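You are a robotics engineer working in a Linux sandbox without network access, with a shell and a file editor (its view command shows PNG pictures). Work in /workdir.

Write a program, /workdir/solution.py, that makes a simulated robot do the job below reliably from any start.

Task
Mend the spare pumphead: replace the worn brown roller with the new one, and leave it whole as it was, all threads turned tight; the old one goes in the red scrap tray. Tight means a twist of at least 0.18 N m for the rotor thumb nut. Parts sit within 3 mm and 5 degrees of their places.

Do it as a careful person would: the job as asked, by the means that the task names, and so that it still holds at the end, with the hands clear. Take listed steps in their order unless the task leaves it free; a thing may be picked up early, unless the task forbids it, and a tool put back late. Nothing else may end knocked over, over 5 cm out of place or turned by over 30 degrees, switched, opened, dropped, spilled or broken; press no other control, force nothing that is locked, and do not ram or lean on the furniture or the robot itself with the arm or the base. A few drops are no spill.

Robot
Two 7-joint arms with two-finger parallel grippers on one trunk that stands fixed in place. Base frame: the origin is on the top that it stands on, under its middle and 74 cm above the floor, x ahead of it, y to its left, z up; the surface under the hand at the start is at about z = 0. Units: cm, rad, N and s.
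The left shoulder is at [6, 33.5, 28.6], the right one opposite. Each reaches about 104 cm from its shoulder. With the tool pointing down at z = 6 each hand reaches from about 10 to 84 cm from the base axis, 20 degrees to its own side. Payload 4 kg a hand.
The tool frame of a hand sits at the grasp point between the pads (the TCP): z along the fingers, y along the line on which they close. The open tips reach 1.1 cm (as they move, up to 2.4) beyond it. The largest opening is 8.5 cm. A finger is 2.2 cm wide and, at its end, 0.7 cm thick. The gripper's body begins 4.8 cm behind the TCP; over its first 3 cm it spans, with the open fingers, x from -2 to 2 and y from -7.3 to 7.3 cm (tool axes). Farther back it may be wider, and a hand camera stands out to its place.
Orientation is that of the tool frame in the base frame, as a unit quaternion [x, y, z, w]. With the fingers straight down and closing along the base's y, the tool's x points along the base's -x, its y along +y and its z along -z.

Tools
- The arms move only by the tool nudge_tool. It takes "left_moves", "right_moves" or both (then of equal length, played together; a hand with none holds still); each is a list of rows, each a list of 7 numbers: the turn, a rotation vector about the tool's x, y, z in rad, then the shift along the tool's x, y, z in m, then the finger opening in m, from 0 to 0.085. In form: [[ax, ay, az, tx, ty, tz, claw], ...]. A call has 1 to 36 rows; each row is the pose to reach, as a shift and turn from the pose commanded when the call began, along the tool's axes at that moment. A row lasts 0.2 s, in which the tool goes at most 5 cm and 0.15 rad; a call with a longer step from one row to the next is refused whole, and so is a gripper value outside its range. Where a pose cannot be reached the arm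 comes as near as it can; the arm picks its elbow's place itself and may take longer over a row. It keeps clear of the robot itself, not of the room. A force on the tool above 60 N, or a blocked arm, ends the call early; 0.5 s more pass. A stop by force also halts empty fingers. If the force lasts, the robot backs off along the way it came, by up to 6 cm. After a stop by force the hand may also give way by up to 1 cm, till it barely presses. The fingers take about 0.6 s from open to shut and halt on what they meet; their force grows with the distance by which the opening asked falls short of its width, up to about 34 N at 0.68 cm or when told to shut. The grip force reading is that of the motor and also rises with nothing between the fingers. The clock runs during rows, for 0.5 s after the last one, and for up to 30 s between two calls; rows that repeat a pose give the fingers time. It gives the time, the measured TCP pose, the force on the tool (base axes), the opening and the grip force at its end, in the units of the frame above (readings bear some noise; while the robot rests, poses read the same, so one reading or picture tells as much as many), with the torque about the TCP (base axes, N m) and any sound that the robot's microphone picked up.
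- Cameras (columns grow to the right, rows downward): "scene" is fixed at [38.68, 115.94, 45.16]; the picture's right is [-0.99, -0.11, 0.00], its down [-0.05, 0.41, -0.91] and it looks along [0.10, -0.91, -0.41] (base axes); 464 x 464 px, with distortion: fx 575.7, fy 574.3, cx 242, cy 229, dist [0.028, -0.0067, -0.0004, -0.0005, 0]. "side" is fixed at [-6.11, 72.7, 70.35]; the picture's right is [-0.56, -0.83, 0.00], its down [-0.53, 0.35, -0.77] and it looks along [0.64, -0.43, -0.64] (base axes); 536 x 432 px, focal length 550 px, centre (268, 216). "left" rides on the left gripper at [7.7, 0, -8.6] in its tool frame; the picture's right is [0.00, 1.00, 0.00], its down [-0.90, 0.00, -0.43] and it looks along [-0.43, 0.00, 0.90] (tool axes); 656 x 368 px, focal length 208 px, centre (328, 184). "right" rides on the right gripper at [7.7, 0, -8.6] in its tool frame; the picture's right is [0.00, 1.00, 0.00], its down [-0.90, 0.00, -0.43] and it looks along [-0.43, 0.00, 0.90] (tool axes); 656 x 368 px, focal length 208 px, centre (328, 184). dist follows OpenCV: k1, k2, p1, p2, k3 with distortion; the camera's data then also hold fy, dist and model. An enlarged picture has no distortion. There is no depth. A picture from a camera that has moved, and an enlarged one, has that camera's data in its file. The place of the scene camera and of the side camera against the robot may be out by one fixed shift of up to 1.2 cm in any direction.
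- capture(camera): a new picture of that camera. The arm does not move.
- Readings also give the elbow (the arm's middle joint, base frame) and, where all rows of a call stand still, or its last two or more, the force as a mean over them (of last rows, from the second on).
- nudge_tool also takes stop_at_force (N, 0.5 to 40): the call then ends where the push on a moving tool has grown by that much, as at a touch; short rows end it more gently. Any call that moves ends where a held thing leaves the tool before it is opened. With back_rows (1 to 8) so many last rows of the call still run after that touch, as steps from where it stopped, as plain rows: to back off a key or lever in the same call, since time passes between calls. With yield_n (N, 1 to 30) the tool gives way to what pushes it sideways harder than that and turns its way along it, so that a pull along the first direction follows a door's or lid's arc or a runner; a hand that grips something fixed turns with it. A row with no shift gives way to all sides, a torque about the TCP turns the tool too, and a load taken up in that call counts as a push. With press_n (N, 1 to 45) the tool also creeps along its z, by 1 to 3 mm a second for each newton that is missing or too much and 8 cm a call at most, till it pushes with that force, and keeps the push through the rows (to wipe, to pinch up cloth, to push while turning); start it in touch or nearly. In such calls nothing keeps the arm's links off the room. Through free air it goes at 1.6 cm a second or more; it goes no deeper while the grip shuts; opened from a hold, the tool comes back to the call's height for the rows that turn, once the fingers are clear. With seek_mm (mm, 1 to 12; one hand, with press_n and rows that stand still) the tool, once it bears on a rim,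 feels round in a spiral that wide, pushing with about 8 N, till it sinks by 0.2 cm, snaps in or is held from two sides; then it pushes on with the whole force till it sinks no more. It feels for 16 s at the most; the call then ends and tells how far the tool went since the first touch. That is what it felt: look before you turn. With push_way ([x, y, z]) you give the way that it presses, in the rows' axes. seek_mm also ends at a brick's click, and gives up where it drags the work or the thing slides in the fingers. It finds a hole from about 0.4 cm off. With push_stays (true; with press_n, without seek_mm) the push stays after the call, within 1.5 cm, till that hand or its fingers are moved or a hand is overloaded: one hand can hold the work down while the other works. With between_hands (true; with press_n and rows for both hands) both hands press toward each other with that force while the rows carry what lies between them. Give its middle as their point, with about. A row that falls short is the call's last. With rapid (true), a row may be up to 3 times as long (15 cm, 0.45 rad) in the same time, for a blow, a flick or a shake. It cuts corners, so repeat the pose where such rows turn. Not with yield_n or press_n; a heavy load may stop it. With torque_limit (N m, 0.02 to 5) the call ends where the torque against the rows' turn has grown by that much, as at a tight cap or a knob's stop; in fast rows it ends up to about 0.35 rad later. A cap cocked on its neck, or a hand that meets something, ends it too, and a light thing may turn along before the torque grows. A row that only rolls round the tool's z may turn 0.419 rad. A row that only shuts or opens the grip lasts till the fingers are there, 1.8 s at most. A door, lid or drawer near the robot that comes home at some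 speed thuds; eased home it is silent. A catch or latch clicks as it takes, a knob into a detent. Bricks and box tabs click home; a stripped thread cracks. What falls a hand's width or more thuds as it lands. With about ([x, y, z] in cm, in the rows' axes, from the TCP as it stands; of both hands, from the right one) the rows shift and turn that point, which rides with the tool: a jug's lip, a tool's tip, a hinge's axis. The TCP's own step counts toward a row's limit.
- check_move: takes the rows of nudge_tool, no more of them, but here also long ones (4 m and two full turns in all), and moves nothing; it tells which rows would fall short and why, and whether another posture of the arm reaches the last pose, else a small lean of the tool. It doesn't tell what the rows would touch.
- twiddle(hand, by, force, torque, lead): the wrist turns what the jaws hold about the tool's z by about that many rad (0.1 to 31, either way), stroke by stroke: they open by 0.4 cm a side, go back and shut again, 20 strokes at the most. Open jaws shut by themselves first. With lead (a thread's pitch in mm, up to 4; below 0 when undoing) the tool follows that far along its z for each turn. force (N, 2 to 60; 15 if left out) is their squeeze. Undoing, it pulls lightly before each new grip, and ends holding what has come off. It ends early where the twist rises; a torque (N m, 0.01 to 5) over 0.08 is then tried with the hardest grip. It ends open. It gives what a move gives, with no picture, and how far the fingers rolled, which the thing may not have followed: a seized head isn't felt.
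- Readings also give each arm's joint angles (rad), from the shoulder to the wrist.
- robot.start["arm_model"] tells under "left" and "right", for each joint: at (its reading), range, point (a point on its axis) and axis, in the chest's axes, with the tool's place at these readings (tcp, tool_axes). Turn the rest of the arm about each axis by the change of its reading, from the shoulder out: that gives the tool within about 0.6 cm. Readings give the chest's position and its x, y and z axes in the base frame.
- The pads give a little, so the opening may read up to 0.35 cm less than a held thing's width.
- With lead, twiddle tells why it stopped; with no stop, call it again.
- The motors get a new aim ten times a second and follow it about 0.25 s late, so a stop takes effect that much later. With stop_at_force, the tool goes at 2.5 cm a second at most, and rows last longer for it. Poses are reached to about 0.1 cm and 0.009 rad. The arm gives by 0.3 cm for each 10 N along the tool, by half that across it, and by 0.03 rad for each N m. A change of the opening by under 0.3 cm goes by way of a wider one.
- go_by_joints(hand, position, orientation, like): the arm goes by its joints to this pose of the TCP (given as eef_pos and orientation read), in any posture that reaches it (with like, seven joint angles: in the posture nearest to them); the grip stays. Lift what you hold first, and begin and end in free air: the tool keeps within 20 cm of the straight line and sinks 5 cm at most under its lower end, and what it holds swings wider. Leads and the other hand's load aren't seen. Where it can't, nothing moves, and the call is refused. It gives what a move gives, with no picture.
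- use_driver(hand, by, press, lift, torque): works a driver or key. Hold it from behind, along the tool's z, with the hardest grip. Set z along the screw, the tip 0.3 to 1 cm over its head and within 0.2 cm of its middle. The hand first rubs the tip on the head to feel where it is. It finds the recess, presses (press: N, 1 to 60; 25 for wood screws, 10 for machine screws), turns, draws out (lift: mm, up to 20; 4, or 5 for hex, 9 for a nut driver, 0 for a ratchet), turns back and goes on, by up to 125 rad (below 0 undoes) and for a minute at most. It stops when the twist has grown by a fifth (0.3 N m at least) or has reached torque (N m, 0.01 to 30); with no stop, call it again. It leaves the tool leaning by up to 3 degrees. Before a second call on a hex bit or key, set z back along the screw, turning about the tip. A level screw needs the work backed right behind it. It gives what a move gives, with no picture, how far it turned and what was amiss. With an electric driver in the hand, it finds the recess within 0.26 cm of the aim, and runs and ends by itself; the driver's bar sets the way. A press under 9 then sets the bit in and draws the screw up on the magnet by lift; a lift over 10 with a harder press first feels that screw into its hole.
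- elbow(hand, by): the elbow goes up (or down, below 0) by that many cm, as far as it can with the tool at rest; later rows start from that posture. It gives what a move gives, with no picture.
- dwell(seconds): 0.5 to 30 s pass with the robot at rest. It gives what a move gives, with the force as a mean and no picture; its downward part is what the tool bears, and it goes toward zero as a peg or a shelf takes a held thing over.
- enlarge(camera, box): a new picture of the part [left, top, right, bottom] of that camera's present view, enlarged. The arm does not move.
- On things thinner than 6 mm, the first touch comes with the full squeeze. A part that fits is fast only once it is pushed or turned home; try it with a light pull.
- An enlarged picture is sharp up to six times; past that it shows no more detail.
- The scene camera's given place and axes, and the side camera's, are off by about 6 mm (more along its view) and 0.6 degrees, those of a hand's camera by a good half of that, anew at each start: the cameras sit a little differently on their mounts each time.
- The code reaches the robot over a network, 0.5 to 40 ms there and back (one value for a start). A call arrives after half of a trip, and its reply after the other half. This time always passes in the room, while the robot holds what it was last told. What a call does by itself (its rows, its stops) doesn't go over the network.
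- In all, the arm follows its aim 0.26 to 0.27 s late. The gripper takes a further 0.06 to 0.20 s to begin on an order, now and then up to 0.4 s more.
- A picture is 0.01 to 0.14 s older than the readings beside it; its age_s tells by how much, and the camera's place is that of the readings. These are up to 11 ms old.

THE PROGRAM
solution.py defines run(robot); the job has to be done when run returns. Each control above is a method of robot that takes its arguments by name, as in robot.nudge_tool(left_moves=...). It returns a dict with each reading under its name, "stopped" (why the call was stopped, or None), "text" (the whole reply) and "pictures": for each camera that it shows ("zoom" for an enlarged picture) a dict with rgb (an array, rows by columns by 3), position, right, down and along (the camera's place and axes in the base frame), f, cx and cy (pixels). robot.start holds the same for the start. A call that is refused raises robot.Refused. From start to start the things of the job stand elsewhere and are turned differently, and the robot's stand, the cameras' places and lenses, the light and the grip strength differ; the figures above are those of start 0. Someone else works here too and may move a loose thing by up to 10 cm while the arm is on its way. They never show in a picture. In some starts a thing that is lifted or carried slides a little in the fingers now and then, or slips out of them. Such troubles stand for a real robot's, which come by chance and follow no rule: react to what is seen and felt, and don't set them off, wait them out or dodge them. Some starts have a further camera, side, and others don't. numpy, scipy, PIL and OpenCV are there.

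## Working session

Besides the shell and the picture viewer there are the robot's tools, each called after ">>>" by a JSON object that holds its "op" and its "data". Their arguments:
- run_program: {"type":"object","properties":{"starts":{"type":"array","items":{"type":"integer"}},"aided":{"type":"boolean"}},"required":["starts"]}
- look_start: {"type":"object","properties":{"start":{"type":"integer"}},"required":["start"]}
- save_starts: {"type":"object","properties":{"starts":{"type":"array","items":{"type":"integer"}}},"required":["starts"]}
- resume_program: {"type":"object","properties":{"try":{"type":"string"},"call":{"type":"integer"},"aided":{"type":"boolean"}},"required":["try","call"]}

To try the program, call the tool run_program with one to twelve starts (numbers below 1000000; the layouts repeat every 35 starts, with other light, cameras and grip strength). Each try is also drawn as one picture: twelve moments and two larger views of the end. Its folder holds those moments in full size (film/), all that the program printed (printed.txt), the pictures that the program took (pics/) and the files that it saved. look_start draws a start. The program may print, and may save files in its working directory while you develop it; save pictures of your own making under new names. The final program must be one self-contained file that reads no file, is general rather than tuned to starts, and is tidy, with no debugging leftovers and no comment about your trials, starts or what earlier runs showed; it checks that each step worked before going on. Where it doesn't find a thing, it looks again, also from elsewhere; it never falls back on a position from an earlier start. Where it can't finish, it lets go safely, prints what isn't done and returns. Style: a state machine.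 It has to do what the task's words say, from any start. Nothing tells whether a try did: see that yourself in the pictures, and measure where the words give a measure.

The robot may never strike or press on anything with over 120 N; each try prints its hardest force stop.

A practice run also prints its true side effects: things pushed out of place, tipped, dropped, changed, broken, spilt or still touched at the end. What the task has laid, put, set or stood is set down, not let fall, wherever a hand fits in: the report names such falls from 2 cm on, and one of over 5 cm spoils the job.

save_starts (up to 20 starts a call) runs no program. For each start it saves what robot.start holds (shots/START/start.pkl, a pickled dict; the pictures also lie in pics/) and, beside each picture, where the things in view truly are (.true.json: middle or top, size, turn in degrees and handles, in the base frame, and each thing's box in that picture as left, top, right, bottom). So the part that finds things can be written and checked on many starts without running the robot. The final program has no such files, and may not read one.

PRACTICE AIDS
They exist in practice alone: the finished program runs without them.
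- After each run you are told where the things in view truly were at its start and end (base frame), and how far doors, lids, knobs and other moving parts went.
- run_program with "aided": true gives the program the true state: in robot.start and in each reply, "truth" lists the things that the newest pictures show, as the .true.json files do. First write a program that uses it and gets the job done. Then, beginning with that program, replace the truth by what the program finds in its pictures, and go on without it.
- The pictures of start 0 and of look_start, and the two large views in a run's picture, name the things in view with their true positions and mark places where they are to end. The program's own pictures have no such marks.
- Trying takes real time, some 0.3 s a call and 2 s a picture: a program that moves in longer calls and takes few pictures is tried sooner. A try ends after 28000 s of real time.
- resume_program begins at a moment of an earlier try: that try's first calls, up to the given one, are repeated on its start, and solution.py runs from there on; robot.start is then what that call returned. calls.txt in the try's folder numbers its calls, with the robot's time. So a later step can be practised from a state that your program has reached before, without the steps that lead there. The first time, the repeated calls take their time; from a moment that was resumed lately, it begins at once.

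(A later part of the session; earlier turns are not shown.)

>>> {"op": "run_program", "data": {"starts": [8,11,12,13,14,16,17,18,19,21,22,24], "aided": true}}

```text
start 8: the program ran to its end; ended at 350 s after 197 calls; force stops 0; side effects: none; picture: runs/015_start8/film.png
truly, at the start (base frame, cm): spare pumphead middle [44.2, -34.9, 4.2], turned 123.0 degrees; new roller middle [45.2, -8.9, 1.2], turned -162.0 degrees; white roller middle [42.3, -33.9, 4.7], turned 123.0 degrees; white roller middle [44.3, -37.0, 4.7], turned 123.0 degrees; rotor disc middle [44.2, -34.9, 6.3], turned 123.0 degrees; brass collar middle [44.2, -34.9, 7.2], turned 123.0 degrees; rotor thumb nut middle [44.2, -34.9, 8.6], turned 123.0 degrees; clear rotor cover middle [44.2, -34.9, 7.6], turned 123.0 degrees; worn brown roller middle [45.9, -33.8, 4.7], turned 123.0 degrees; red scrap tray top [60.4, -49.2, 0.4], turned 150.0 degrees; green spares tray middle [37.1, -19.2, 0.6], turned 125.0 degrees; red scrap tray middle [60.4, -49.2, 1.4], turned 150.0 degrees
truly, at the end (base frame, cm): spare pumphead middle [44.2, -34.9, 4.2], turned 123.0 degrees; new roller middle [45.2, -8.9, 1.2], turned -162.0 degrees; white roller middle [42.3, -33.9, 4.7], turned 123.0 degrees; white roller middle [44.3, -37.0, 4.7], turned 123.0 degrees; rotor disc middle [44.2, -34.9, 6.3], turned 123.0 degrees; brass collar middle [44.2, -34.9, 7.2], turned 123.0 degrees; rotor thumb nut middle [44.2, -34.9, 8.6], turned 123.0 degrees; clear rotor cover middle [43.5, -38.1, 9.0], turned 122.0 degrees; worn brown roller middle [45.9, -33.8, 4.7], turned 123.0 degrees; red scrap tray top [60.4, -49.2, 0.4], turned 150.0 degrees
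set_aside: the right hand did not get to its place (DRILL: the held thing left the tool)
hunt: the cover is nowhere to be seen
hunt: the cover is nowhere to be seen
hunt: the cover is nowhere to be seen
Not done: the cover is not set aside.
Not done: the thumb nut is not set aside.
Not done: the collar is not set aside.
Not done: the disc is not set aside.
Not done: the worn roller is not put in the scrap tray.
Not done: the new roller is not mounted.
Not done: the disc is not mounted.
Not done: the collar is not mounted.
Not done: the thumb nut is not mounted.
Not done: the cover is not mounted.
real 2818 cpu 545

start 11: the program ran to its end; ended at 1524 s after 714 calls; force stops 0; side effects: none; picture: runs/015_start11/film.png
truly, at the start (base frame, cm): spare pumphead middle [44.2, -3.1, 4.2], turned 99.0 degrees; new roller middle [22.9, 11.4, 1.2], turned 20.0 degrees; white roller middle [42.9, -1.4, 4.7], turned 99.0 degrees; white roller middle [43.5, -5.0, 4.7], turned 99.0 degrees; rotor disc middle [44.2, -3.1, 6.3], turned 99.0 degrees; brass collar middle [44.2, -3.1, 7.2], turned 99.0 degrees; rotor thumb nut middle [44.2, -3.1, 8.6], turned 99.0 degrees; clear rotor cover middle [44.2, -3.1, 7.6], turned 99.0 degrees; worn brown roller middle [46.3, -2.8, 4.7], turned 99.0 degrees; red scrap tray top [21.3, -10.4, 0.4], turned 106.0 degrees; green spares tray middle [34.8, 13.5, 0.6], turned 83.0 degrees; red scrap tray middle [21.3, -10.4, 1.4], turned 106.0 degrees
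truly, at the end (base frame, cm): spare pumphead middle [44.2, -3.0, 4.2], turned 98.0 degrees; new roller middle [46.3, -2.7, 4.7], turned 27.0 degrees; white roller middle [42.9, -1.4, 4.7], turned 99.0 degrees; rotor disc middle [44.3, -3.0, 6.3], turned 98.0 degrees; brass collar middle [44.2, -3.0, 7.2], turned 160.0 degrees; rotor thumb nut middle [44.2, -3.0, 8.6], turned -180.0 degrees; clear rotor cover middle [39.7, -13.0, 5.3], turned 108.0 degrees; worn brown roller middle [21.2, -10.1, 1.6], turned 69.0 degrees; red scrap tray top [21.3, -10.4, 0.4], turned 106.0 degrees
set_aside: the left hand did not get to its place (DRILL: the held thing left the tool)
cover: set aside
set_aside: the left hand did not get to its place (DRILL: the held thing left the tool)
thumb nut: set aside
set_aside: the left hand did not get to its place (DRILL: the held thing left the tool)
collar: set aside
set_aside: the left hand did not get to its place (DRILL: the held thing left the tool)
disc: set aside
worn roller: put in the scrap tray
new roller: mounted
bring: the left hand did not get to its place (DRILL: the held thing left the tool)
disc: mounted
bring: the left hand did not get to its place (DRILL: the held thing left the tool)
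collar: mounted
bring: the left hand did not get to its place (DRILL: the held thing left the tool)
thumb nut: mounted
bring: the left hand did not get to its place (DRILL: the held thing left the tool)
reach_loose: the fingers met something over the cover
hunt: the cover is nowhere to be seen
hunt: the cover is nowhere to be seen
Not done: the cover is not mounted.
real 4820 cpu 1137

start 12: the program ran to its end; ended at 354 s after 199 calls; force stops 0; side effects: none; picture: runs/015_start12/film.png
truly, at the start (base frame, cm): spare pumphead middle [48.6, -28.8, 4.2], turned 138.0 degrees; new roller middle [35.3, -21.2, 1.2], turned 148.0 degrees; white roller middle [46.6, -28.3, 4.7], turned 138.0 degrees; white roller middle [49.3, -30.8, 4.7], turned 138.0 degrees; rotor disc middle [48.6, -28.8, 6.3], turned 138.0 degrees; brass collar middle [48.6, -28.8, 7.2], turned 138.0 degrees; rotor thumb nut middle [48.6, -28.8, 8.6], turned 138.0 degrees; clear rotor cover middle [48.6, -28.8, 7.6], turned 138.0 degrees; worn brown roller middle [50.1, -27.2, 4.7], turned 138.0 degrees; red scrap tray top [57.8, -44.4, 0.4], turned 111.0 degrees; green spares tray middle [26.7, -7.7, 0.6], turned 142.0 degrees; red scrap tray middle [57.8, -44.4, 1.4], turned 111.0 degrees
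truly, at the end (base frame, cm): spare pumphead middle [48.6, -28.8, 4.2], turned 138.0 degrees; new roller middle [35.3, -21.2, 1.2], turned 148.0 degrees; white roller middle [46.6, -28.3, 4.7], turned 138.0 degrees; white roller middle [49.3, -30.8, 4.7], turned 138.0 degrees; rotor disc middle [48.6, -28.8, 6.3], turned 138.0 degrees; brass collar middle [48.6, -28.8, 7.2], turned 138.0 degrees; rotor thumb nut middle [48.6, -28.8, 8.6], turned 138.0 degrees; clear rotor cover middle [41.4, -44.9, 4.6], turned 177.0 degrees; worn brown roller middle [50.1, -27.2, 4.7], turned 138.0 degrees; red scrap tray top [57.8, -44.4, 0.4], turned 111.0 degrees
set_aside: the right hand did not get to its place (DRILL: the held thing left the tool)
hunt: the cover is nowhere to be seen
hunt: the cover is nowhere to be seen
hunt: the cover is nowhere to be seen
Not done: the cover is not set aside.
Not done: the thumb nut is not set aside.
Not done: the collar is not set aside.
Not done: the disc is not set aside.
Not done: the worn roller is not put in the scrap tray.
Not done: the new roller is not mounted.
Not done: the disc is not mounted.
Not done: the collar is not mounted.
Not done: the thumb nut is not mounted.
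Not done: the cover is not mounted.
real 2785 cpu 549

start 13: the program ran to its end; ended at 814 s after 319 calls; force stops 0; side effects: mh collar on the floor; picture: runs/015_start13/film.png
truly, at the start (base frame, cm): spare pumphead middle [43.0, -17.5, 4.2], turned 154.0 degrees; new roller middle [38.4, -3.4, 1.2], turned 128.0 degrees; white roller middle [40.9, -17.6, 4.7], turned 154.0 degrees; white roller middle [44.2, -19.2, 4.7], turned 154.0 degrees; rotor disc middle [43.0, -17.5, 6.3], turned 154.0 degrees; brass collar middle [43.0, -17.5, 7.2], turned 154.0 degrees; rotor thumb nut middle [43.0, -17.5, 8.6], turned 154.0 degrees; clear rotor cover middle [43.0, -17.5, 7.6], turned 154.0 degrees; worn brown roller middle [44.0, -15.6, 4.7], turned 154.0 degrees; red scrap tray top [58.5, -45.5, 0.4], turned 115.0 degrees; red scrap tray middle [58.5, -45.5, 1.4], turned 115.0 degrees; green spares tray middle [23.2, -9.1, 0.6], turned 127.0 degrees
truly, at the end (base frame, cm): spare pumphead middle [43.1, -17.5, 4.2], turned 154.0 degrees; new roller middle [38.4, -3.4, 1.2], turned 128.0 degrees; white roller middle [40.9, -17.6, 4.7], turned 154.0 degrees; white roller middle [44.2, -19.2, 4.7], turned 154.0 degrees; rotor disc middle [43.1, -17.5, 6.3], turned 154.0 degrees; brass collar middle [157.1, -68.1, -72.9], turned -146.0 degrees; rotor thumb nut middle [52.1, -22.7, 0.9], turned -105.0 degrees; clear rotor cover middle [38.5, -36.5, 4.6], turned -125.0 degrees; worn brown roller middle [44.0, -15.6, 4.7], turned 154.0 degrees; red scrap tray top [58.5, -45.5, 0.4], turned 115.0 degrees
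set_aside: the right hand did not get to its place (DRILL: the held thing left the tool)
reach_loose: the fingers met something over the cover
reach_loose: the fingers met something over the cover
reach_loose: the fingers met something over the cover
cover: set aside
set_aside: the right hand did not get to its place (DRILL: the held thing left the tool)
thumb nut: set aside
set_aside: the right hand did not get to its place (DRILL: the held thing left the tool)
hunt: the collar is nowhere to be seen
hunt: the collar is nowhere to be seen
hunt: the collar is nowhere to be seen
Not done: the collar is not set aside.
Not done: the disc is not set aside.
Not done: the worn roller is not put in the scrap tray.
Not done: the new roller is not mounted.
Not done: the disc is not mounted.
Not done: the collar is not mounted.
Not done: the thumb nut is not mounted.
Not done: the cover is not mounted.
real 3993 cpu 805

start 14: the program ran to its end; ended at 1172 s after 501 calls; force stops 0; side effects: none; picture: runs/015_start14/film.png
truly, at the start (base frame, cm): spare pumphead middle [37.8, -7.6, 4.2], turned 133.0 degrees; new roller middle [49.7, -10.7, 1.2], turned -42.0 degrees; white roller middle [35.8, -7.0, 4.7], turned 133.0 degrees; white roller middle [38.3, -9.6, 4.7], turned 133.0 degrees; rotor disc middle [37.8, -7.6, 6.3], turned 133.0 degrees; brass collar middle [37.8, -7.6, 7.2], turned 133.0 degrees; rotor thumb nut middle [37.8, -7.6, 8.6], turned 133.0 degrees; clear rotor cover middle [37.8, -7.6, 7.6], turned 133.0 degrees; worn brown roller middle [39.3, -6.2, 4.7], turned 133.0 degrees; red scrap tray top [40.6, -35.3, 0.4], turned 169.0 degrees; red scrap tray middle [40.6, -35.3, 1.4], turned 169.0 degrees; green spares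 tray middle [23.5, 0.3, 0.6], turned 117.0 degrees
truly, at the end (base frame, cm): spare pumphead middle [37.8, -7.6, 4.2], turned 133.0 degrees; new roller middle [39.3, -6.2, 4.7], turned 177.0 degrees; white roller middle [35.8, -7.0, 4.7], turned 133.0 degrees; white roller middle [38.3, -9.6, 4.7], turned 133.0 degrees; rotor disc middle [37.8, -7.6, 6.3], turned 133.0 degrees; brass collar middle [37.8, -7.6, 7.2], turned -32.0 degrees; rotor thumb nut middle [37.8, -7.6, 8.6], turned 135.0 degrees; clear rotor cover middle [37.8, -7.6, 7.6], turned 142.0 degrees; worn brown roller middle [40.4, -35.4, 1.6], turned 89.0 degrees; red scrap tray top [40.6, -35.3, 0.4], turned 169.0 degrees
set_aside: the right hand did not get to its place (DRILL: the held thing left the tool)
cover: set aside
set_aside: the right hand did not get to its place (DRILL: the held thing left the tool)
thumb nut: set aside
set_aside: the right hand did not get to its place (DRILL: the held thing left the tool)
collar: set aside
set_aside: the right hand did not get to its place (DRILL: the held thing left the tool)
reach_loose: the disc is not in the fingers
disc: set aside
worn roller: put in the scrap tray
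bring: the right hand did not get to its place (DRILL: the held thing left the tool)
new roller: mounted
disc: mounted
bring: the right hand did not get to its place (DRILL: the held thing left the tool)
collar: mounted
bring: the right hand did not get to its place (DRILL: the held thing left the tool)
thumb nut: mounted
cover: mounted
The pumphead is mended.
real 3715 cpu 475

start 16: the program ran to its end; ended at 364 s after 218 calls; force stops 0; side effects: none; picture: runs/015_start16/film.png
truly, at the start (base frame, cm): spare pumphead middle [48.8, -23.0, 4.2], turned 160.0 degrees; new roller middle [19.8, -13.3, 1.2], turned -57.0 degrees; white roller middle [46.7, -23.4, 4.7], turned 160.0 degrees; white roller middle [50.2, -24.6, 4.7], turned 160.0 degrees; rotor disc middle [48.8, -23.0, 6.3], turned 160.0 degrees; brass collar middle [48.8, -23.0, 7.2], turned 160.0 degrees; rotor thumb nut middle [48.8, -23.0, 8.6], turned 160.0 degrees; clear rotor cover middle [48.8, -23.0, 7.6], turned 160.0 degrees; worn brown roller middle [49.5, -21.0, 4.7], turned 160.0 degrees; red scrap tray top [59.7, -42.8, 0.4], turned 162.0 degrees; red scrap tray middle [59.7, -42.8, 1.4], turned 162.0 degrees; green spares tray middle [33.1, -13.8, 0.6], turned 159.0 degrees
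truly, at the end (base frame, cm): spare pumphead middle [48.8, -23.0, 4.2], turned 160.0 degrees; new roller middle [19.8, -13.3, 1.2], turned -57.0 degrees; white roller middle [46.7, -23.4, 4.7], turned 160.0 degrees; rotor disc middle [48.8, -23.0, 6.3], turned 160.0 degrees; brass collar middle [48.8, -23.0, 7.2], turned 160.0 degrees; rotor thumb nut middle [48.8, -23.0, 8.6], turned 160.0 degrees; clear rotor cover middle [36.7, -43.6, 4.6], turned 117.0 degrees; worn brown roller middle [49.5, -21.0, 4.7], turned 160.0 degrees; red scrap tray top [59.7, -42.8, 0.4], turned 162.0 degrees
set_aside: the right hand did not get to its place (DRILL: the held thing left the tool)
hunt: the cover is nowhere to be seen
hunt: the cover is nowhere to be seen
hunt: the cover is nowhere to be seen
Not done: the cover is not set aside.
Not done: the thumb nut is not set aside.
Not done: the collar is not set aside.
Not done: the disc is not set aside.
Not done: the worn roller is not put in the scrap tray.
Not done: the new roller is not mounted.
Not done: the disc is not mounted.
Not done: the collar is not mounted.
Not done: the thumb nut is not mounted.
Not done: the cover is not mounted.
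real 2845 cpu 550

start 17: the program ran to its end; ended at 725 s after 385 calls; force stops 0; side effects: none; picture: runs/015_start17/film.png
truly, at the start (base frame, cm): spare pumphead middle [43.1, -33.5, 4.2], turned 126.0 degrees; new roller middle [36.1, -3.7, 1.2], turned 25.0 degrees; white roller middle [41.1, -32.6, 4.7], turned 126.0 degrees; white roller middle [43.3, -35.6, 4.7], turned 126.0 degrees; rotor disc middle [43.1, -33.5, 6.3], turned 126.0 degrees; brass collar middle [43.1, -33.5, 7.2], turned 126.0 degrees; rotor thumb nut middle [43.1, -33.5, 8.6], turned 126.0 degrees; clear rotor cover middle [43.1, -33.5, 7.6], turned 126.0 degrees; worn brown roller middle [44.8, -32.2, 4.7], turned 126.0 degrees; red scrap tray top [55.9, -45.3, 0.4], turned 156.0 degrees; green spares tray middle [27.7, -12.9, 0.6], turned 128.0 degrees; red scrap tray middle [55.9, -45.3, 1.4], turned 156.0 degrees
truly, at the end (base frame, cm): spare pumphead middle [43.1, -33.5, 4.2], turned 126.0 degrees; new roller middle [48.5, -20.0, 1.0], turned 121.0 degrees; white roller middle [41.1, -32.6, 4.7], turned 126.0 degrees; white roller middle [43.3, -35.6, 4.7], turned 127.0 degrees; rotor disc middle [41.5, -55.9, 0.3], turned 99.0 degrees; brass collar middle [34.4, -47.6, 0.6], turned 99.0 degrees; rotor thumb nut middle [58.5, -29.6, 0.9], turned 154.0 degrees; clear rotor cover middle [46.0, -13.0, 4.6], turned 147.0 degrees; worn brown roller middle [55.4, -43.5, 1.4], turned -125.0 degrees; red scrap tray top [55.9, -45.3, 0.4], turned 155.0 degrees
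set_aside: the right hand did not get to its place (DRILL: the held thing left the tool)
reach_loose: the fingers met something over the cover
cover: set aside
thumb nut: set aside
set_aside: the right hand did not get to its place (DRILL: the held thing left the tool)
collar: set aside
set_aside: the right hand did not get to its place (DRILL: the held thing left the tool)
disc: set aside
scrap: the right hand did not get to its place (DRILL: the held thing left the tool)
worn roller: put in the scrap tray
bring: the right hand did not get to its place (DRILL: the held thing left the tool)
Not done: the new roller is not mounted.
Not done: the disc is not mounted.
Not done: the collar is not mounted.
Not done: the thumb nut is not mounted.
Not done: the cover is not mounted.
real 3034 cpu 516

start 18: the program ran to its end; ended at 371 s after 229 calls; force stops 0; side effects: none; picture: runs/015_start18/film.png
truly, at the start (base frame, cm): spare pumphead middle [35.4, -34.3, 4.2], turned 152.0 degrees; new roller middle [50.8, -40.6, 1.2], turned -144.0 degrees; white roller middle [33.3, -34.3, 4.7], turned 152.0 degrees; white roller middle [36.5, -36.0, 4.7], turned 152.0 degrees; rotor disc middle [35.4, -34.3, 6.3], turned 152.0 degrees; brass collar middle [35.4, -34.3, 7.2], turned 152.0 degrees; rotor thumb nut middle [35.4, -34.3, 8.6], turned 152.0 degrees; clear rotor cover middle [35.4, -34.3, 7.6], turned 152.0 degrees; worn brown roller middle [36.4, -32.4, 4.7], turned 152.0 degrees; red scrap tray top [52.5, -25.5, 0.4], turned 152.0 degrees; red scrap tray middle [52.5, -25.5, 1.4], turned 152.0 degrees; green spares tray middle [33.8, -9.4, 0.6], turned 165.0 degrees
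truly, at the end (base frame, cm): spare pumphead middle [35.4, -34.3, 4.2], turned 152.0 degrees; new roller middle [50.8, -40.6, 1.2], turned -144.0 degrees; white roller middle [33.3, -34.3, 4.7], turned 152.0 degrees; white roller middle [36.5, -36.0, 4.7], turned 152.0 degrees; rotor disc middle [35.4, -34.3, 6.3], turned 152.0 degrees; brass collar middle [35.4, -34.3, 7.2], turned 152.0 degrees; rotor thumb nut middle [35.4, -34.3, 8.6], turned 152.0 degrees; clear rotor cover middle [27.9, -56.1, 4.6], turned 78.0 degrees; worn brown roller middle [36.4, -32.4, 4.7], turned 152.0 degrees; red scrap tray top [52.5, -25.5, 0.4], turned 152.0 degrees
set_aside: the right hand did not get to its place (DRILL: the held thing left the tool)
hunt: the cover is nowhere to be seen
hunt: the cover is nowhere to be seen
hunt: the cover is nowhere to be seen
Not done: the cover is not set aside.
Not done: the thumb nut is not set aside.
Not done: the collar is not set aside.
Not done: the disc is not set aside.
Not done: the worn roller is not put in the scrap tray.
Not done: the new roller is not mounted.
Not done: the disc is not mounted.
Not done: the collar is not mounted.
Not done: the thumb nut is not mounted.
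Not done: the cover is not mounted.
real 2971 cpu 575

start 19: the program ran to its end; ended at 624 s after 253 calls; force stops 0; side effects: mh collar on the floor; picture: runs/015_start19/film.png
truly, at the start (base frame, cm): spare pumphead middle [20.5, -4.5, 4.2], turned 48.0 degrees; new roller middle [40.6, 1.0, 1.2], turned 143.0 degrees; white roller middle [18.5, -5.2, 4.7], turned 48.0 degrees; rotor disc middle [20.5, -4.5, 6.3], turned 48.0 degrees; brass collar middle [20.5, -4.5, 7.2], turned 48.0 degrees; rotor thumb nut middle [20.5, -4.5, 8.6], turned 48.0 degrees; clear rotor cover middle [20.5, -4.5, 7.6], turned 48.0 degrees; worn brown roller middle [22.0, -6.0, 4.7], turned 48.0 degrees; red scrap tray top [28.3, -24.3, 0.4], turned 107.0 degrees; red scrap tray middle [28.3, -24.3, 1.4], turned 107.0 degrees; green spares tray middle [30.8, 19.5, 0.6], turned 117.0 degrees
truly, at the end (base frame, cm): spare pumphead middle [20.5, -4.6, 4.2], turned 48.0 degrees; new roller middle [40.6, 1.0, 1.2], turned 143.0 degrees; white roller middle [20.9, -2.5, 4.7], turned 48.0 degrees; white roller middle [18.5, -5.2, 4.7], turned 48.0 degrees; rotor disc middle [20.5, -4.5, 6.3], turned 48.0 degrees; rotor thumb nut middle [9.3, -15.8, 0.9], turned 60.0 degrees; clear rotor cover middle [38.2, -9.0, 4.6], turned 63.0 degrees; worn brown roller middle [22.1, -6.0, 4.7], turned 48.0 degrees; red scrap tray top [28.3, -24.3, 0.4], turned 107.0 degrees
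cover: set aside
set_aside: the left hand did not get to its place (DRILL: the held thing left the tool)
thumb nut: set aside
set_aside: the left hand did not get to its place (DRILL: the held thing left the tool)
hunt: the collar is nowhere to be seen
hunt: the collar is nowhere to be seen
hunt: the collar is nowhere to be seen
Not done: the collar is not set aside.
Not done: the disc is not set aside.
Not done: the worn roller is not put in the scrap tray.
Not done: the new roller is not mounted.
Not done: the disc is not mounted.
Not done: the collar is not mounted.
Not done: the thumb nut is not mounted.
Not done: the cover is not mounted.
real 1177 cpu 104

start 21: the program ran to its end; ended at 837 s after 345 calls; force stops 0; side effects: none; picture: runs/015_start21/film.png
truly, at the start (base frame, cm): spare pumphead middle [46.1, -25.2, 4.2], turned 145.0 degrees; new roller middle [45.2, -1.7, 1.2], turned 131.0 degrees; white roller middle [44.0, -25.0, 4.7], turned 145.0 degrees; white roller middle [46.9, -27.1, 4.7], turned 145.0 degrees; rotor disc middle [46.1, -25.2, 6.3], turned 145.0 degrees; brass collar middle [46.1, -25.2, 7.2], turned 145.0 degrees; rotor thumb nut middle [46.1, -25.2, 8.6], turned 145.0 degrees; clear rotor cover middle [46.1, -25.2, 7.6], turned 145.0 degrees; worn brown roller middle [47.3, -23.5, 4.7], turned 145.0 degrees; red scrap tray top [60.5, -47.9, 0.4], turned 124.0 degrees; green spares tray middle [25.4, -13.9, 0.6], turned 174.0 degrees; red scrap tray middle [60.5, -47.9, 1.4], turned 124.0 degrees
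truly, at the end (base frame, cm): spare pumphead middle [46.1, -25.2, 4.2], turned 145.0 degrees; new roller middle [45.2, -1.7, 1.2], turned 131.0 degrees; white roller middle [44.0, -25.0, 4.7], turned 141.0 degrees; white roller middle [46.9, -27.1, 4.7], turned 145.0 degrees; rotor disc middle [33.9, -0.6, 0.3], turned 175.0 degrees; brass collar middle [58.9, -33.1, 0.6], turned -7.0 degrees; rotor thumb nut middle [39.3, -9.8, 0.9], turned -93.0 degrees; clear rotor cover middle [38.4, -43.5, 4.6], turned 114.0 degrees; worn brown roller middle [48.3, -25.0, 4.5], turned 84.0 degrees; red scrap tray top [60.5, -47.9, 0.4], turned 124.0 degrees
cover: set aside
set_aside: the right hand did not get to its place (DRILL: the held thing left the tool)
thumb nut: set aside
set_aside: the right hand did not get to its place (DRILL: the held thing left the tool)
collar: set aside
set_aside: the right hand did not get to its place (DRILL: the held thing left the tool)
disc: set aside
scrap: the right hand did not get to its place (DRILL: the held thing left the tool)
reach_loose: the hand finds no way to the place of the worn roller
hunt: the worn roller is nowhere to be seen
hunt: the worn roller is nowhere to be seen
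hunt: the worn roller is nowhere to be seen
Not done: the worn roller is not put in the scrap tray.
Not done: the new roller is not mounted.
Not done: the disc is not mounted.
Not done: the collar is not mounted.
Not done: the thumb nut is not mounted.
Not done: the cover is not mounted.
real 2392 cpu 338

start 22: the program ran to its end; ended at 815 s after 403 calls; force stops 0; side effects: none; picture: runs/015_start22/film.png
truly, at the start (base frame, cm): spare pumphead middle [50.4, -41.6, 4.2], turned 129.0 degrees; new roller middle [34.4, -24.1, 1.6], turned -103.0 degrees; white roller middle [48.4, -40.8, 4.7], turned 129.0 degrees; white roller middle [50.7, -43.7, 4.7], turned 129.0 degrees; rotor disc middle [50.4, -41.6, 6.3], turned 129.0 degrees; brass collar middle [50.4, -41.6, 7.2], turned 129.0 degrees; rotor thumb nut middle [50.4, -41.6, 8.6], turned 129.0 degrees; clear rotor cover middle [50.4, -41.6, 7.6], turned 129.0 degrees; worn brown roller middle [52.0, -40.3, 4.7], turned 129.0 degrees; red scrap tray top [66.7, -49.3, 0.4], turned 108.0 degrees; red scrap tray middle [66.7, -49.3, 1.4], turned 108.0 degrees; green spares tray middle [31.5, -21.4, 0.6], turned 106.0 degrees
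truly, at the end (base frame, cm): spare pumphead middle [50.8, -42.0, 4.2], turned 123.0 degrees; new roller middle [34.4, -24.1, 1.6], turned -103.0 degrees; white roller middle [48.9, -41.1, 4.7], turned 124.0 degrees; white roller middle [50.9, -44.1, 4.7], turned 123.0 degrees; rotor disc middle [52.9, -30.4, 2.8], turned 83.0 degrees; brass collar middle [65.4, -30.0, 0.6], turned 89.0 degrees; rotor thumb nut middle [71.2, -38.3, 0.9], turned -143.0 degrees; clear rotor cover middle [34.5, -53.1, 4.6], turned 98.0 degrees; worn brown roller middle [52.5, -40.8, 4.7], turned 123.0 degrees; red scrap tray top [66.7, -49.3, 0.4], turned 108.0 degrees
set_aside: the right hand did not get to its place (DRILL: the held thing left the tool)
cover: set aside
set_aside: the right hand did not get to its place (DRILL: the held thing left the tool)
thumb nut: set aside
set_aside: the right hand did not get to its place (DRILL: the held thing left the tool)
collar: set aside
set_aside: the right hand did not get to its place (DRILL: the held thing left the tool)
reach_loose: the disc is not in the fingers
hunt: the disc is nowhere to be seen
reach_loose: the disc is not in the fingers
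reach_loose: the disc is not in the fingers
hunt: the disc is nowhere to be seen
Not done: the disc is not set aside.
Not done: the worn roller is not put in the scrap tray.
Not done: the new roller is not mounted.
Not done: the disc is not mounted.
Not done: the collar is not mounted.
Not done: the thumb nut is not mounted.
Not done: the cover is not mounted.
real 3359 cpu 694

start 24: the program ran to its end; ended at 391 s after 219 calls; force stops 0; side effects: none; picture: runs/015_start24/film.png
truly, at the start (base frame, cm): spare pumphead middle [33.2, -9.2, 4.2], turned 135.0 degrees; new roller middle [24.5, 13.6, 1.2], turned 24.0 degrees; white roller middle [31.2, -8.7, 4.7], turned 135.0 degrees; white roller middle [33.8, -11.2, 4.7], turned 135.0 degrees; rotor disc middle [33.2, -9.2, 6.3], turned 135.0 degrees; brass collar middle [33.2, -9.2, 7.2], turned 135.0 degrees; rotor thumb nut middle [33.2, -9.2, 8.6], turned 135.0 degrees; clear rotor cover middle [33.2, -9.2, 7.6], turned 135.0 degrees; worn brown roller middle [34.7, -7.7, 4.7], turned 135.0 degrees; red scrap tray top [30.9, -35.5, 0.4], turned 106.0 degrees; red scrap tray middle [30.9, -35.5, 1.4], turned 106.0 degrees; green spares tray middle [35.2, 13.6, 0.6], turned 84.0 degrees
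truly, at the end (base frame, cm): spare pumphead middle [33.2, -9.2, 4.2], turned 135.0 degrees; new roller middle [24.5, 13.6, 1.2], turned 24.0 degrees; white roller middle [31.2, -8.7, 4.7], turned 135.0 degrees; white roller middle [33.8, -11.2, 4.7], turned 136.0 degrees; rotor disc middle [33.2, -9.2, 6.3], turned 135.0 degrees; brass collar middle [33.2, -9.2, 7.2], turned 135.0 degrees; rotor thumb nut middle [33.2, -9.2, 8.6], turned 135.0 degrees; clear rotor cover middle [32.0, -8.0, 8.2], turned 137.0 degrees; worn brown roller middle [34.7, -7.7, 4.7], turned 135.0 degrees; red scrap tray top [30.9, -35.5, 0.4], turned 106.0 degrees
set_aside: the right hand did not get to its place (DRILL: the held thing left the tool)
hunt: the cover is nowhere to be seen
hunt: the cover is nowhere to be seen
hunt: the cover is nowhere to be seen
Not done: the cover is not set aside.
Not done: the thumb nut is not set aside.
Not done: the collar is not set aside.
Not done: the disc is not set aside.
Not done: the worn roller is not put in the scrap tray.
Not done: the new roller is not mounted.
Not done: the disc is not mounted.
Not done: the collar is not mounted.
Not done: the thumb nut is not mounted.
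Not done: the cover is not mounted.
real 2790 cpu 546
```

```bash
cd /workdir; for d in runs/015_*; do echo $d; grep -h "drill at\| comb \|== found\|!!" $d/notes.txt | grep -v DRILL | sed 's/Trouble//; s/ right / /; s/ left / /; s/  */ /g; s/== //' | cut -c1-150 | awk '{k=$3$4$5; if(k!=p)print; p=k}' | head -34; done | head -230
```

```text
runs/015_start11
 38 46.5 drill at 5.46
 56 72.0 comb cover [43.15 -4.11 4.93 0.41 -0.2 -0.02] mid [41.57 -7.24 12.12] true [42.5, -6.0, 9.0] tilt 26 cpu 162.11
 56 72.0 found cover [41.57 -7.24 12.12] tilt 26.04 true [42.5, -6.0, 9.0] tilt 26
 71 120.6 found cover [ 36.02 -18.81 8. ] tilt 0.00 true [36.1, -18.8, 4.6] tilt 0
 90 321.0 drill at 7.73
 97 332.2 found thumb nut [32.48 -3.55 0.5 ] tilt 180.00 true [32.5, -3.6, 0.9] tilt 180
 149 401.5 drill at 1.78
 168 426.6 comb collar [44.18 -3.03 6.59 0.06 -0.03 0.14] mid [44.17 -3.06 7.18] true [44.2, -3.1, 7.2] tilt 0 cpu 31.41
 168 426.6 found collar [44.17 -3.06 7.18] tilt 3.98 true [44.2, -3.1, 7.2] tilt 0
 184 476.8 found collar [25.04 4.17 0.6 ] tilt 0.00 true [25.1, 4.1, 0.6] tilt 0
 195 489.6 drill at 5.90
 222 520.6 comb disc [46.35 4.78 1.43 -0.54 0.16 0.08] mid [46.39 4.94 1.68] true [46.4, 4.9, 1.8] tilt 33 cpu 121.20
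 222 520.6 found disc [46.39 4.94 1.68] tilt 32.42 true [46.4, 4.9, 1.8] tilt 33
 237 571.4 found disc [42.93 27.94 0.3 ] tilt 0.00 true [43.0, 27.9, 0.3] tilt 0
 258 599.3 found worn roller [ 21.11 -10.12 1.6 ] tilt 0.00 true [21.2, -10.1, 1.6] tilt 0
 293 650.0 drill at 9.16
 306 669.9 comb disc [46.52 7.4 0.1 0.01 0.03 0.14] mid [46.53 7.4 0.4 ] true [46.5, 7.4, 0.3] tilt 0 cpu 116.35
 306 669.9 found disc [46.53 7.4 0.4 ] tilt 1.49 true [46.5, 7.4, 0.3] tilt 0
 336 743.7 drill at 4.58
 343 752.5 found collar [27.89 3.84 1.05] tilt 90.00 true [28.0, 3.7, 1.1] tilt 90
 361 778.4 found collar [33.46 -9.99 0.6 ] tilt 0.00 true [33.6, -10.0, 0.6] tilt 180
 398 826.0 drill at 2.09
 405 834.1 found thumb nut [31.27 -0.27 0.5 ] tilt 180.00 true [31.3, -0.5, 0.9] tilt 180
 466 911.1 comb thumb nut [21.6 6.47 2.17 1.64 2.13 1. ] mid [22.02 6.14 1.1 ] true [22.2, 6.0, 1.1] tilt 42 cpu 49.33
 466 911.1 found thumb nut [22.02 6.14 1.1 ] tilt 153.81 true [22.2, 6.0, 1.1] tilt 42
 494 970.8 comb thumb nut [22.5 5.56 0.4 -0.58 -0.45 1. ] mid [22.01 6.2 1.29] true [22.2, 6.0, 1.1] tilt 42 cpu 44.01
 494 970.8 found thumb nut [22.01 6.2 1.29] tilt 42.11 true [22.2, 6.0, 1.1] tilt 42
 551 1228.3 found cover [ 32.06 -22.7 8. ] tilt 0.00 true [32.1, -22.7, 4.6] tilt 0
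 562 1238.5 drill at 6.47
 588 1267.3 comb cover [ 39.53 -11.87 0.74 0.22 -0.02 0.1 ] mid [ 39.39 -13.6 8.55] true [39.7, -13.0, 5.3] tilt 10 cpu 170.03
 588 1267.3 found cover [ 39.39 -13.6 8.55] tilt 12.53 true [39.7, -13.0, 5.3] tilt 10
 595 1305.5 !! ('the fingers met something over the cover')
 616 1329.8 comb cover None mid None true [39.7, -13.0, 5.3] tilt 10 cpu 166.26
 654 1412.5 !! ('the cover is nowhere to be seen')
runs/015_start12
 38 45.6 drill at 4.49
 59 72.5 comb cover None mid None true [41.4, -44.9, 4.6] tilt 150 cpu 158.15
 91 143.6 !! ('the cover is nowhere to be seen')
 114 175.1 comb cover None mid None true [41.4, -44.9, 4.6] tilt 150 cpu 158.12
 147 251.1 !! ('the cover is nowhere to be seen')
 169 279.8 comb cover None mid None true [41.4, -44.9, 4.6] tilt 150 cpu 194.26
 198 349.5 !! ('the cover is nowhere to be seen')
runs/015_start13
 38 48.2 drill at 4.47
 61 75.3 comb cover [ 42.54 -18.83 4.91 0.4 -0.19 -0.69] mid [ 41.03 -21.94 12.13] true [41.8, -20.6, 9.0] tilt 26 cpu 160.38
 61 75.3 found cover [ 41.03 -21.94 12.13] tilt 25.57 true [41.8, -20.6, 9.0] tilt 26
 66 111.1 !! ('the fingers met something over the cover')
 90 135.0 comb cover [ 42.51 -18.73 4.93 0.41 -0.18 -0.69] mid [ 41.09 -21.91 12.13] true [41.8, -20.6, 9.0] tilt 25 cpu 168.65
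 90 135.0 found cover [ 41.09 -21.91 12.13] tilt 25.83 true [41.8, -20.6, 9.0] tilt 25
 95 172.3 !! ('the fingers met something over the cover')
 118 198.0 comb cover [ 42.45 -18.76 4.88 0.4 -0.19 -0.69] mid [ 40.94 -21.83 12.11] true [41.7, -20.5, 9.0] tilt 25 cpu 191.64
 118 198.0 found cover [ 40.94 -21.83 12.11] tilt 25.31 true [41.7, -20.5, 9.0] tilt 25
 124 239.2 !! ('the fingers met something over the cover')
 145 266.6 comb cover [ 42.34 -18.77 4.85 0.39 -0.19 -0.69] mid [ 40.87 -21.78 12.12] true [41.6, -20.5, 9.0] tilt 25 cpu 176.19
 145 266.6 found cover [ 40.87 -21.78 12.12] tilt 24.77 true [41.6, -20.5, 9.0] tilt 25
 180 521.3 drill at 8.99
 187 533.3 found thumb nut [ 51.93 -22.5 1.2 ] tilt 0.00 true [52.1, -22.7, 0.9] tilt 180
 197 543.9 drill at 3.96
 216 570.6 comb collar None mid None true [157.1, -68.1, -72.9] tilt 90 cpu 25.12
 238 633.4 !! ('the collar is nowhere to be seen')
 256 660.9 comb collar None mid None true [157.1, -68.1, -72.9] tilt 90 cpu 26.01
 278 724.8 !! ('the collar is nowhere to be seen')
 296 750.2 comb collar None mid None true [157.1, -68.1, -72.9] tilt 90 cpu 23.83
 318 811.4 !! ('the collar is nowhere to be seen')
runs/015_start14
 38 49.6 drill at 4.87
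 60 76.2 comb cover [39.31 -8.24 4.94 0.3 0.33 0.52] mid [ 41.86 -10.53 12.17] true [40.6, -9.5, 9.1] tilt 26 cpu 157.09
 60 76.2 found cover [ 41.86 -10.53 12.17] tilt 25.37 true [40.6, -9.5, 9.1] tilt 26
 92 324.4 drill at 7.47
 99 336.3 found thumb nut [ 44.24 -23.53 0.5 ] tilt 180.00 true [44.1, -23.5, 0.9] tilt 180
 154 417.9 drill at 1.74
 173 446.9 comb collar [37.9 -7.59 6.6 0.07 -0.02 0.65] mid [37.89 -7.64 7.2 ] true [37.7, -7.6, 7.2] tilt 0 cpu 29.70
 173 446.9 found collar [37.89 -7.64 7.2 ] tilt 4.47 true [37.7, -7.6, 7.2] tilt 0
 189 495.9 found collar [ 44.04 -20.91 0.6 ] tilt 0.00 true [43.9, -20.9, 0.6] tilt 0
 200 510.1 drill at 5.45
 213 530.1 comb disc [34.97 0.41 0.84 -0.23 -0.22 0.71] mid [34.91 0.47 1.13] true [34.8, 0.5, 1.2] tilt 19 cpu 114.02
 213 530.1 found disc [34.91 0.47 1.13] tilt 18.23 true [34.8, 0.5, 1.2] tilt 19
 220 572.3 !! ('the disc is not in the fingers')
 232 591.0 comb disc [32.71 0.56 -0.09 0.01 0.01 0.76] mid [32.71 0.55 0.21] true [32.6, 0.5, 0.3] tilt 0 cpu 112.99
 232 591.0 found disc [32.71 0.55 0.21] tilt 0.88 true [32.6, 0.5, 0.3] tilt 0
 247 642.3 found disc [17.07 15.06 0.3 ] tilt 0.00 true [16.9, 15.1, 0.3] tilt 0
 259 658.0 drill at 1.14
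 266 669.7 found worn roller [ 40.55 -35.36 1.6 ] tilt 0.00 true [40.4, -35.4, 1.6] tilt 0
 277 682.5 drill at 7.72
 284 690.8 found new roller [ 48.59 -13.12 0.97] tilt 89.10 true [48.5, -13.1, 1.0] tilt 90
 354 787.7 drill at 2.89
 368 809.8 comb collar [ 42.85 -14.83 -0.15 0.04 0.01 0.75] mid [ 42.86 -14.86 0.45] true [42.7, -14.8, 0.6] tilt 180 cpu 28.83
 368 809.8 found collar [ 42.86 -14.86 0.45] tilt 2.55 true [42.7, -14.8, 0.6] tilt 180
 396 869.1 found thumb nut [ 33.23 -17.84 1.2 ] tilt 0.00 true [33.1, -17.8, 0.9] tilt 0
 407 881.6 drill at 4.03
 414 891.2 found thumb nut [ 47.61 -18.3 0.5 ] tilt 180.00 true [47.5, -18.3, 0.9] tilt 180
runs/015_start16
 44 50.5 drill at 7.73
 67 76.1 comb cover None mid None true [36.7, -43.6, 4.6] tilt 180 cpu 153.29
 100 147.6 !! ('the cover is nowhere to be seen')
 124 180.5 comb cover None mid None true [36.7, -43.6, 4.6] tilt 180 cpu 168.95
 159 256.2 !! ('the cover is nowhere to be seen')
 182 287.3 comb cover None mid None true [36.7, -43.6, 4.6] tilt 180 cpu 180.28
 217 360.3 !! ('the cover is nowhere to be seen')
runs/015_start17
 39 43.6 drill at 3.67
 62 70.0 comb cover [ 44.21 -34.08 4.85 0.4 0.19 0.41] mid [ 45.7 -37.16 12.08] true [45.0, -36.0, 8.9] tilt 24 cpu 162.38
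 62 70.0 found cover [ 45.7 -37.16 12.08] tilt 25.32 true [45.0, -36.0, 8.9] tilt 24
 67 105.3 !! ('the fingers met something over the cover')
 88 127.5 comb cover [ 44.18 -34.07 4.91 0.4 0.2 0.41] mid [ 45.7 -37.2 12.12] true [45.0, -36.0, 8.9] tilt 24 cpu 169.33
 88 127.5 found cover [ 45.7 -37.2 12.12] tilt 25.75 true [45.0, -36.0, 8.9] tilt 24
 126 390.0 found thumb nut [ 58.36 -29.55 1.2 ] tilt 0.00 true [58.5, -29.6, 0.9] tilt 0
 137 401.6 drill at 3.84
 156 426.8 comb collar [ 42.93 -33.41 6.61 0.05 0.06 0.62] mid [ 42.97 -33.43 7.21] true [43.1, -33.5, 7.2] tilt 0 cpu 32.26
 156 426.8 found collar [ 42.97 -33.43 7.21] tilt 4.62 true [43.1, -33.5, 7.2] tilt 0
 183 489.4 drill at 3.79
 211 518.8 comb disc [ 39.43 -41.26 1.07 0.21 -0.3 0.4 ] mid [ 39.34 -41.33 1.35] true [39.4, -41.4, 1.3] tilt 21 cpu 115.68
 211 518.8 found disc [ 39.34 -41.33 1.35] tilt 20.88 true [39.4, -41.4, 1.3] tilt 21
 238 583.2 drill at 9.14
 245 593.5 found worn roller [ 36.04 -46.19 0.99] tilt 92.29 true [36.2, -46.3, 1.0] tilt 90
 276 626.7 found new roller [ 36.73 -10.07 1.2 ] tilt 0.00 true [36.8, -10.1, 1.2] tilt 0
 286 639.0 drill at 2.32
 293 648.0 found new roller [ 48.49 -20.01 0.99] tilt 88.27 true [48.5, -20.0, 1.0] tilt 90
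runs/015_start18
 39 46.7 drill at 9.34
 66 80.1 comb cover None mid None true [27.9, -56.1, 4.6] tilt 150 cpu 162.40
 104 152.8 !! ('the cover is nowhere to be seen')
 129 186.5 comb cover None mid None true [27.9, -56.1, 4.6] tilt 150 cpu 167.82
 168 263.9 !! ('the cover is nowhere to be seen')
 192 293.9 comb cover None mid None true [27.9, -56.1, 4.6] tilt 150 cpu 189.44
 228 367.2 !! ('the cover is nowhere to be seen')
runs/015_start19
 48 60.3 found cover [38.22 -8.99 8. ] tilt 0.00 true [38.2, -9.0, 4.6] tilt 0
 66 256.7 drill at 6.66
 73 267.3 found thumb nut [29.92 1.55 0.5 ] tilt 180.00 true [29.9, 1.5, 0.9] tilt 180
 108 308.7 drill at 7.75
 128 338.9 comb collar None mid None true [172.0, 111.9, -72.9] tilt 90 cpu 29.75
 157 415.7 !! ('the collar is nowhere to be seen')
 174 437.2 comb collar None mid None true [172.0, 111.9, -72.9] tilt 90 cpu 25.98
 204 512.4 !! ('the collar is nowhere to be seen')
 222 540.4 comb collar None mid None true [172.0, 111.9, -72.9] tilt 90 cpu 25.69
 251 614.7 !! ('the collar is nowhere to be seen')
runs/015_start21
 45 60.1 found cover [ 38.51 -43.56 8. ] tilt 0.00 true [38.4, -43.5, 4.6] tilt 0
 64 261.6 drill at 3.91
 83 284.2 comb thumb nut [ 56.27 -26.91 1.45 -1.73 0.25 -0.87] mid [ 56.43 -25.74 1.24] true [56.2, -25.9, 1.3] tilt 90 cpu 57.20
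 83 284.2 found thumb nut [ 56.43 -25.74 1.24] tilt 100.22 true [56.2, -25.9, 1.3] tilt 90
 109 348.4 drill at 6.18
 116 358.7 found collar [ 67.41 -31.7 1.1 ] tilt 90.06 true [67.3, -31.6, 1.1] tilt 90
 147 400.9 drill at 2.90
 172 429.0 comb disc [ 45.84 -23.4 6.19 -0.87 -0.39 -1.02] mid [ 45.74 -23.17 6.36] true [45.6, -23.1, 6.3] tilt 55 cpu 94.67
 172 429.0 found disc [ 45.74 -23.17 6.36] tilt 54.41 true [45.6, -23.1, 6.3] tilt 55
 188 482.1 found disc [34.09 -0.71 0.3 ] tilt 0.00 true [33.9, -0.6, 0.3] tilt 0
 201 496.9 drill at 5.71
 221 526.2 comb worn roller [ 49.46 -25.23 4.41 -0.25 -1.25 0.75] mid [ 48.33 -25. 4.77] true [48.3, -25.0, 4.5] tilt 89 cpu 39.78
 221 526.2 found worn roller [ 48.33 -25. 4.77] tilt 72.96 true [48.3, -25.0, 4.5] tilt 89
 222 526.2 !! ('the hand finds no way to the place of the worn roller')
 239 575.6 comb worn roller None mid None true [48.3, -25.0, 4.5] tilt 89 cpu 38.53
 262 644.3 !! ('the worn roller is nowhere to be seen')
 280 671.9 comb worn roller None mid None true [48.3, -25.0, 4.5] tilt 89 cpu 40.19
 303 740.6 !! ('the worn roller is nowhere to be seen')
 321 765.3 comb worn roller None mid None true [48.3, -25.0, 4.5] tilt 89 cpu 38.60
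 344 834.2 !! ('the worn roller is nowhere to be seen')
runs/015_start22
 44 49.2 drill at 3.60
 68 73.6 comb cover [ 50.35 -41.52 3.09 -0.01 0.01 0.68] mid [ 50.41 -41.46 11.09] true [50.3, -41.6, 7.7] tilt 0 cpu 156.50
 68 73.6 found cover [ 50.41 -41.46 11.09] tilt 0.63 true [50.3, -41.6, 7.7] tilt 0
 105 326.9 drill at 6.00
 112 337.9 found thumb nut [ 63.78 -41.39 1.22] tilt 87.91 true [63.5, -41.6, 1.3] tilt 90
 139 364.4 drill at 9.30
 146 375.0 found collar [ 65.49 -29.87 0.6 ] tilt 0.00 true [65.4, -30.0, 0.6] tilt 0
 157 386.4 drill at 7.33
 185 416.8 comb disc [ 52.95 -32.66 0.87 -0.22 0.27 0.63] mid [ 53.03 -32.6 1.15] true [52.9, -32.7, 1.3] tilt 21 cpu 110.98
 185 416.8 found disc [ 53.03 -32.6 1.15] tilt 19.98 true [52.9, -32.7, 1.3] tilt 21
 193 456.4 !! ('the disc is not in the fingers')
 221 486.6 comb disc None mid None true [52.9, -30.4, 2.8] tilt 90 cpu 111.56
 261 557.3 !! ('the disc is nowhere to be seen')
 288 587.6 comb disc [ 43.86 -44.3 3.41 -0.9 1.34 1.41] mid [ 44.11 -44.14 3.4 ] true [52.9, -30.4, 2.8] tilt 90 cpu 76.20
 288 587.6 found disc [ 44.11 -44.14 3.4 ] tilt 92.35 true [52.9, -30.4, 2.8] tilt 90
 301 640.0 !! ('the disc is not in the fingers')
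 327 668.3 comb disc [ 45.75 -43.87 3.46 0.61 -0.96 3.7 ] mid [ 45.52 -44.02 3.58] true [52.9, -30.4, 2.8] tilt 90 cpu 99.48
 327 668.3 found disc [ 45.52 -44.02 3.58] tilt 65.13 true [52.9, -30.4, 2.8] tilt 90
 335 713.3 !! ('the disc is not in the fingers')
 362 742.3 comb disc None mid None true [52.9, -30.4, 2.8] tilt 90 cpu 91.60
 402 812.4 !! ('the disc is nowhere to be seen')
runs/015_start24
 38 47.1 drill at 2.40
 59 73.4 comb cover None mid None true [32.0, -8.0, 8.2] tilt 10 cpu 156.63
 99 157.2 !! ('the cover is nowhere to be seen')
 119 186.3 comb cover None mid None true [32.0, -8.0, 8.2] tilt 10 cpu 163.68
 158 271.3 !! ('the cover is nowhere to be seen')
 177 296.1 comb cover None mid None true [32.0, -8.0, 8.2] tilt 10 cpu 186.38
 217 381.5 !! ('the cover is nowhere to be seen')
runs/015_start8
 38 46.1 drill at 6.07
 59 72.2 comb cover None mid None true [43.5, -38.1, 9.0] tilt 25 cpu 161.06
 91 142.7 !! ('the cover is nowhere to be seen')
 111 172.7 comb cover None mid None true [43.5, -38.1, 9.0] tilt 25 cpu 153.87
 143 244.9 !! ('the cover is nowhere to be seen')
 164 273.1 comb cover None mid None true [43.5, -38.1, 9.0] tilt 25 cpu 193.61
 196 345.9 !! ('the cover is nowhere to be seen')
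```

```bash
cd /workdir && awk '$1>=293 && $1<=325' runs/015_start17/notes.txt | cut -c1-170 | head -40; echo; awk '$1>=97 && $1<=135' runs/015_start11/notes.txt | cut -c1-170 | head -50
```

```text
 293  648.0    judge new roller [ 48.43 -20.36  -0.     0.     0.     0.35] 0.34
 293  648.0    judge new roller [ 49.52 -19.4    0.99   0.79  -1.32   0.35] 0.96
 293  648.0 == found new roller right [ 48.49 -20.01   0.99] tilt 88.27 true [48.5, -20.0, 1.0] tilt 90
 293  648.0 == reach_loose new roller right
 294  648.0    choose right [ 48.49 -20.01   2.99   4.99   0.  ] polar [44.42  1.55] of 64
 296  651.6    judge new roller [ 49.47 -19.41   0.95   0.76  -1.33   0.35] 0.77
 299  654.6    judge new roller [ 49.46 -19.43   0.95   0.74  -1.33   0.35] 0.28
 299  654.6 == hunt new roller right
 303  656.6    judge new roller [ 48.48 -19.65   0.     0.     0.     0.35] 0.28
 303  656.6    judge new roller [ 49.44 -19.37   0.99   0.83  -1.37   0.35] 0.94
 303  656.6 == found new roller right [ 48.42 -19.99   0.99] tilt 91.97 true [48.5, -20.0, 1.0] tilt 90
 303  656.6 == reach_loose new roller right
 304  656.6    choose right [ 48.42 -19.99   2.99   4.99   0.  ] polar [44.36  1.55] of 64
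 306  658.8    judge new roller [ 49.37 -19.4    1.03   0.83  -1.37   0.35] 0.95
 308  660.9    judge new roller [ 49.37 -19.4    1.02   0.83  -1.37   0.35] 0.00
 308  660.9 == hunt new roller right
 312  662.9    judge new roller [ 48.7  -19.91  -0.     0.     0.     0.35] 0.31
 312  662.9    judge new roller [ 49.46 -19.38   0.99   0.83  -1.37   0.35] 0.91
 312  662.9 == found new roller right [ 48.43 -20.     0.99] tilt 91.87 true [48.5, -20.0, 1.0] tilt 90
 312  662.9 == reach_loose new roller right
 313  662.9    choose right [ 48.43 -20.     2.99   4.99   0.  ] polar [44.37  1.55] of 64
 315  665.3    judge new roller [ 49.43 -19.39   1.03   0.83  -1.37   0.35] 0.94
 319  668.8    judge new roller [ 49.43 -19.39   1.02   0.84  -1.36   0.35] 0.30
 319  668.8 == hunt new roller right
 323  670.7    judge new roller [ 48.69 -19.93  -0.     0.     0.     0.35] 0.26
 323  670.7    judge new roller [ 49.44 -19.37   0.99   0.83  -1.37   0.35] 0.91
 323  670.7 == found new roller right [ 48.42 -19.99   0.99] tilt 91.89 true [48.5, -20.0, 1.0] tilt 90
 323  670.7 == reach_loose new roller right
 324  670.7    choose right [ 48.42 -19.99   2.99   4.99   0.  ] polar [44.36  1.55] of 64

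  97  332.2    judge thumb nut [32.59 -3.32  0.    0.    0.   -1.22] 0.63
  97  332.2    judge thumb nut [32.48 -3.55  1.7   3.14  0.   -1.22] 0.79
  97  332.2    judge thumb nut [32.83 -1.97  1.22  1.53 -0.35 -1.22] 0.43
  97  332.2 == found thumb nut left [32.48 -3.55  0.5 ] tilt 180.00 true [32.5, -3.6, 0.9] tilt 180
  97  332.2 == reach_loose thumb nut left
  98  332.2    choose left [31.75 -3.97  2.7   3.67  0.78] polar [45.06  1.49] of 356
 100  337.0   elbow {'by': 15} [31.79, -3.96, 15.93] F [0.1, 0.1, -0.1] w 4.12 j7 -2.23   
 101  337.0    judge thumb nut [32.3  -3.56  1.7   3.14  0.   -1.22] 0.76
 104  340.0    judge thumb nut [32.4  -3.56  1.7   3.14  0.   -1.22] 0.84
 107  344.4 == lift thumb nut left
 108  345.5 == set_aside thumb nut left
 109  345.5    choose left [28.91  2.74  1.05  3.4  -0.78] polar [37.96  1.18] of 24
 111  351.0   elbow {'by': 15} [28.87, 2.71, 5.68] F [-0.3, -0.3, 0.2] w 2.58 j7 -0.40   
 113  354.9   nudge_tool {'stop_at_force': 3} [28.9, 2.65, 2.49] F [0.6, 0.3, 1.5] w 2.58 j7 -0.38   stopped in row 8 (left hand): touch
 115  358.4 == inspect thumb nut left
 116  358.4    judge thumb nut [27.35  1.31  0.    0.    0.    2.72] 0.58
 116  358.4    judge thumb nut [25.94  0.7   1.7   3.14  0.    2.72] 0.50
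 116  358.4    judge thumb nut [27.88  2.35  1.26  1.35 -0.73  2.72] 0.60
 116  358.4 == hunt thumb nut left
 120  361.5    judge thumb nut [27.17  1.18 -0.    0.    0.    2.72] 0.65
 120  361.5    judge thumb nut [27.01  1.1   1.7   3.14  0.    2.72] 0.62
 120  361.5    judge thumb nut [28.3   1.54  1.24  0.44 -1.6   2.72] 0.84
 120  361.5 == found thumb nut left [27.15  1.23  1.24] tilt 95.07 true [27.4, 1.3, 1.3] tilt 90
 120  361.5 == reach_loose thumb nut left
 121  361.5    choose left [26.7   1.1   2.76  3.41  0.4 ] polar [38.03  1.26] of 144
 123  364.1    judge thumb nut [28.2   1.52  1.35  0.44 -1.57  2.72] 0.75
 127  367.7    judge thumb nut [28.16  1.53  1.31  0.45 -1.56  2.72] 0.81
 130  372.1 == lift thumb nut left
 131  373.3 == set_aside thumb nut left
 132  373.3    choose left [31.69 -1.79  2.27  4.46 -0.78] polar [43.25  2.25] of 24
 134  380.4   elbow {'by': 15} [31.64, -1.81, 5.77] F [-1.0, 0.8, 0.3] w 2.54 j7 -0.22   
```

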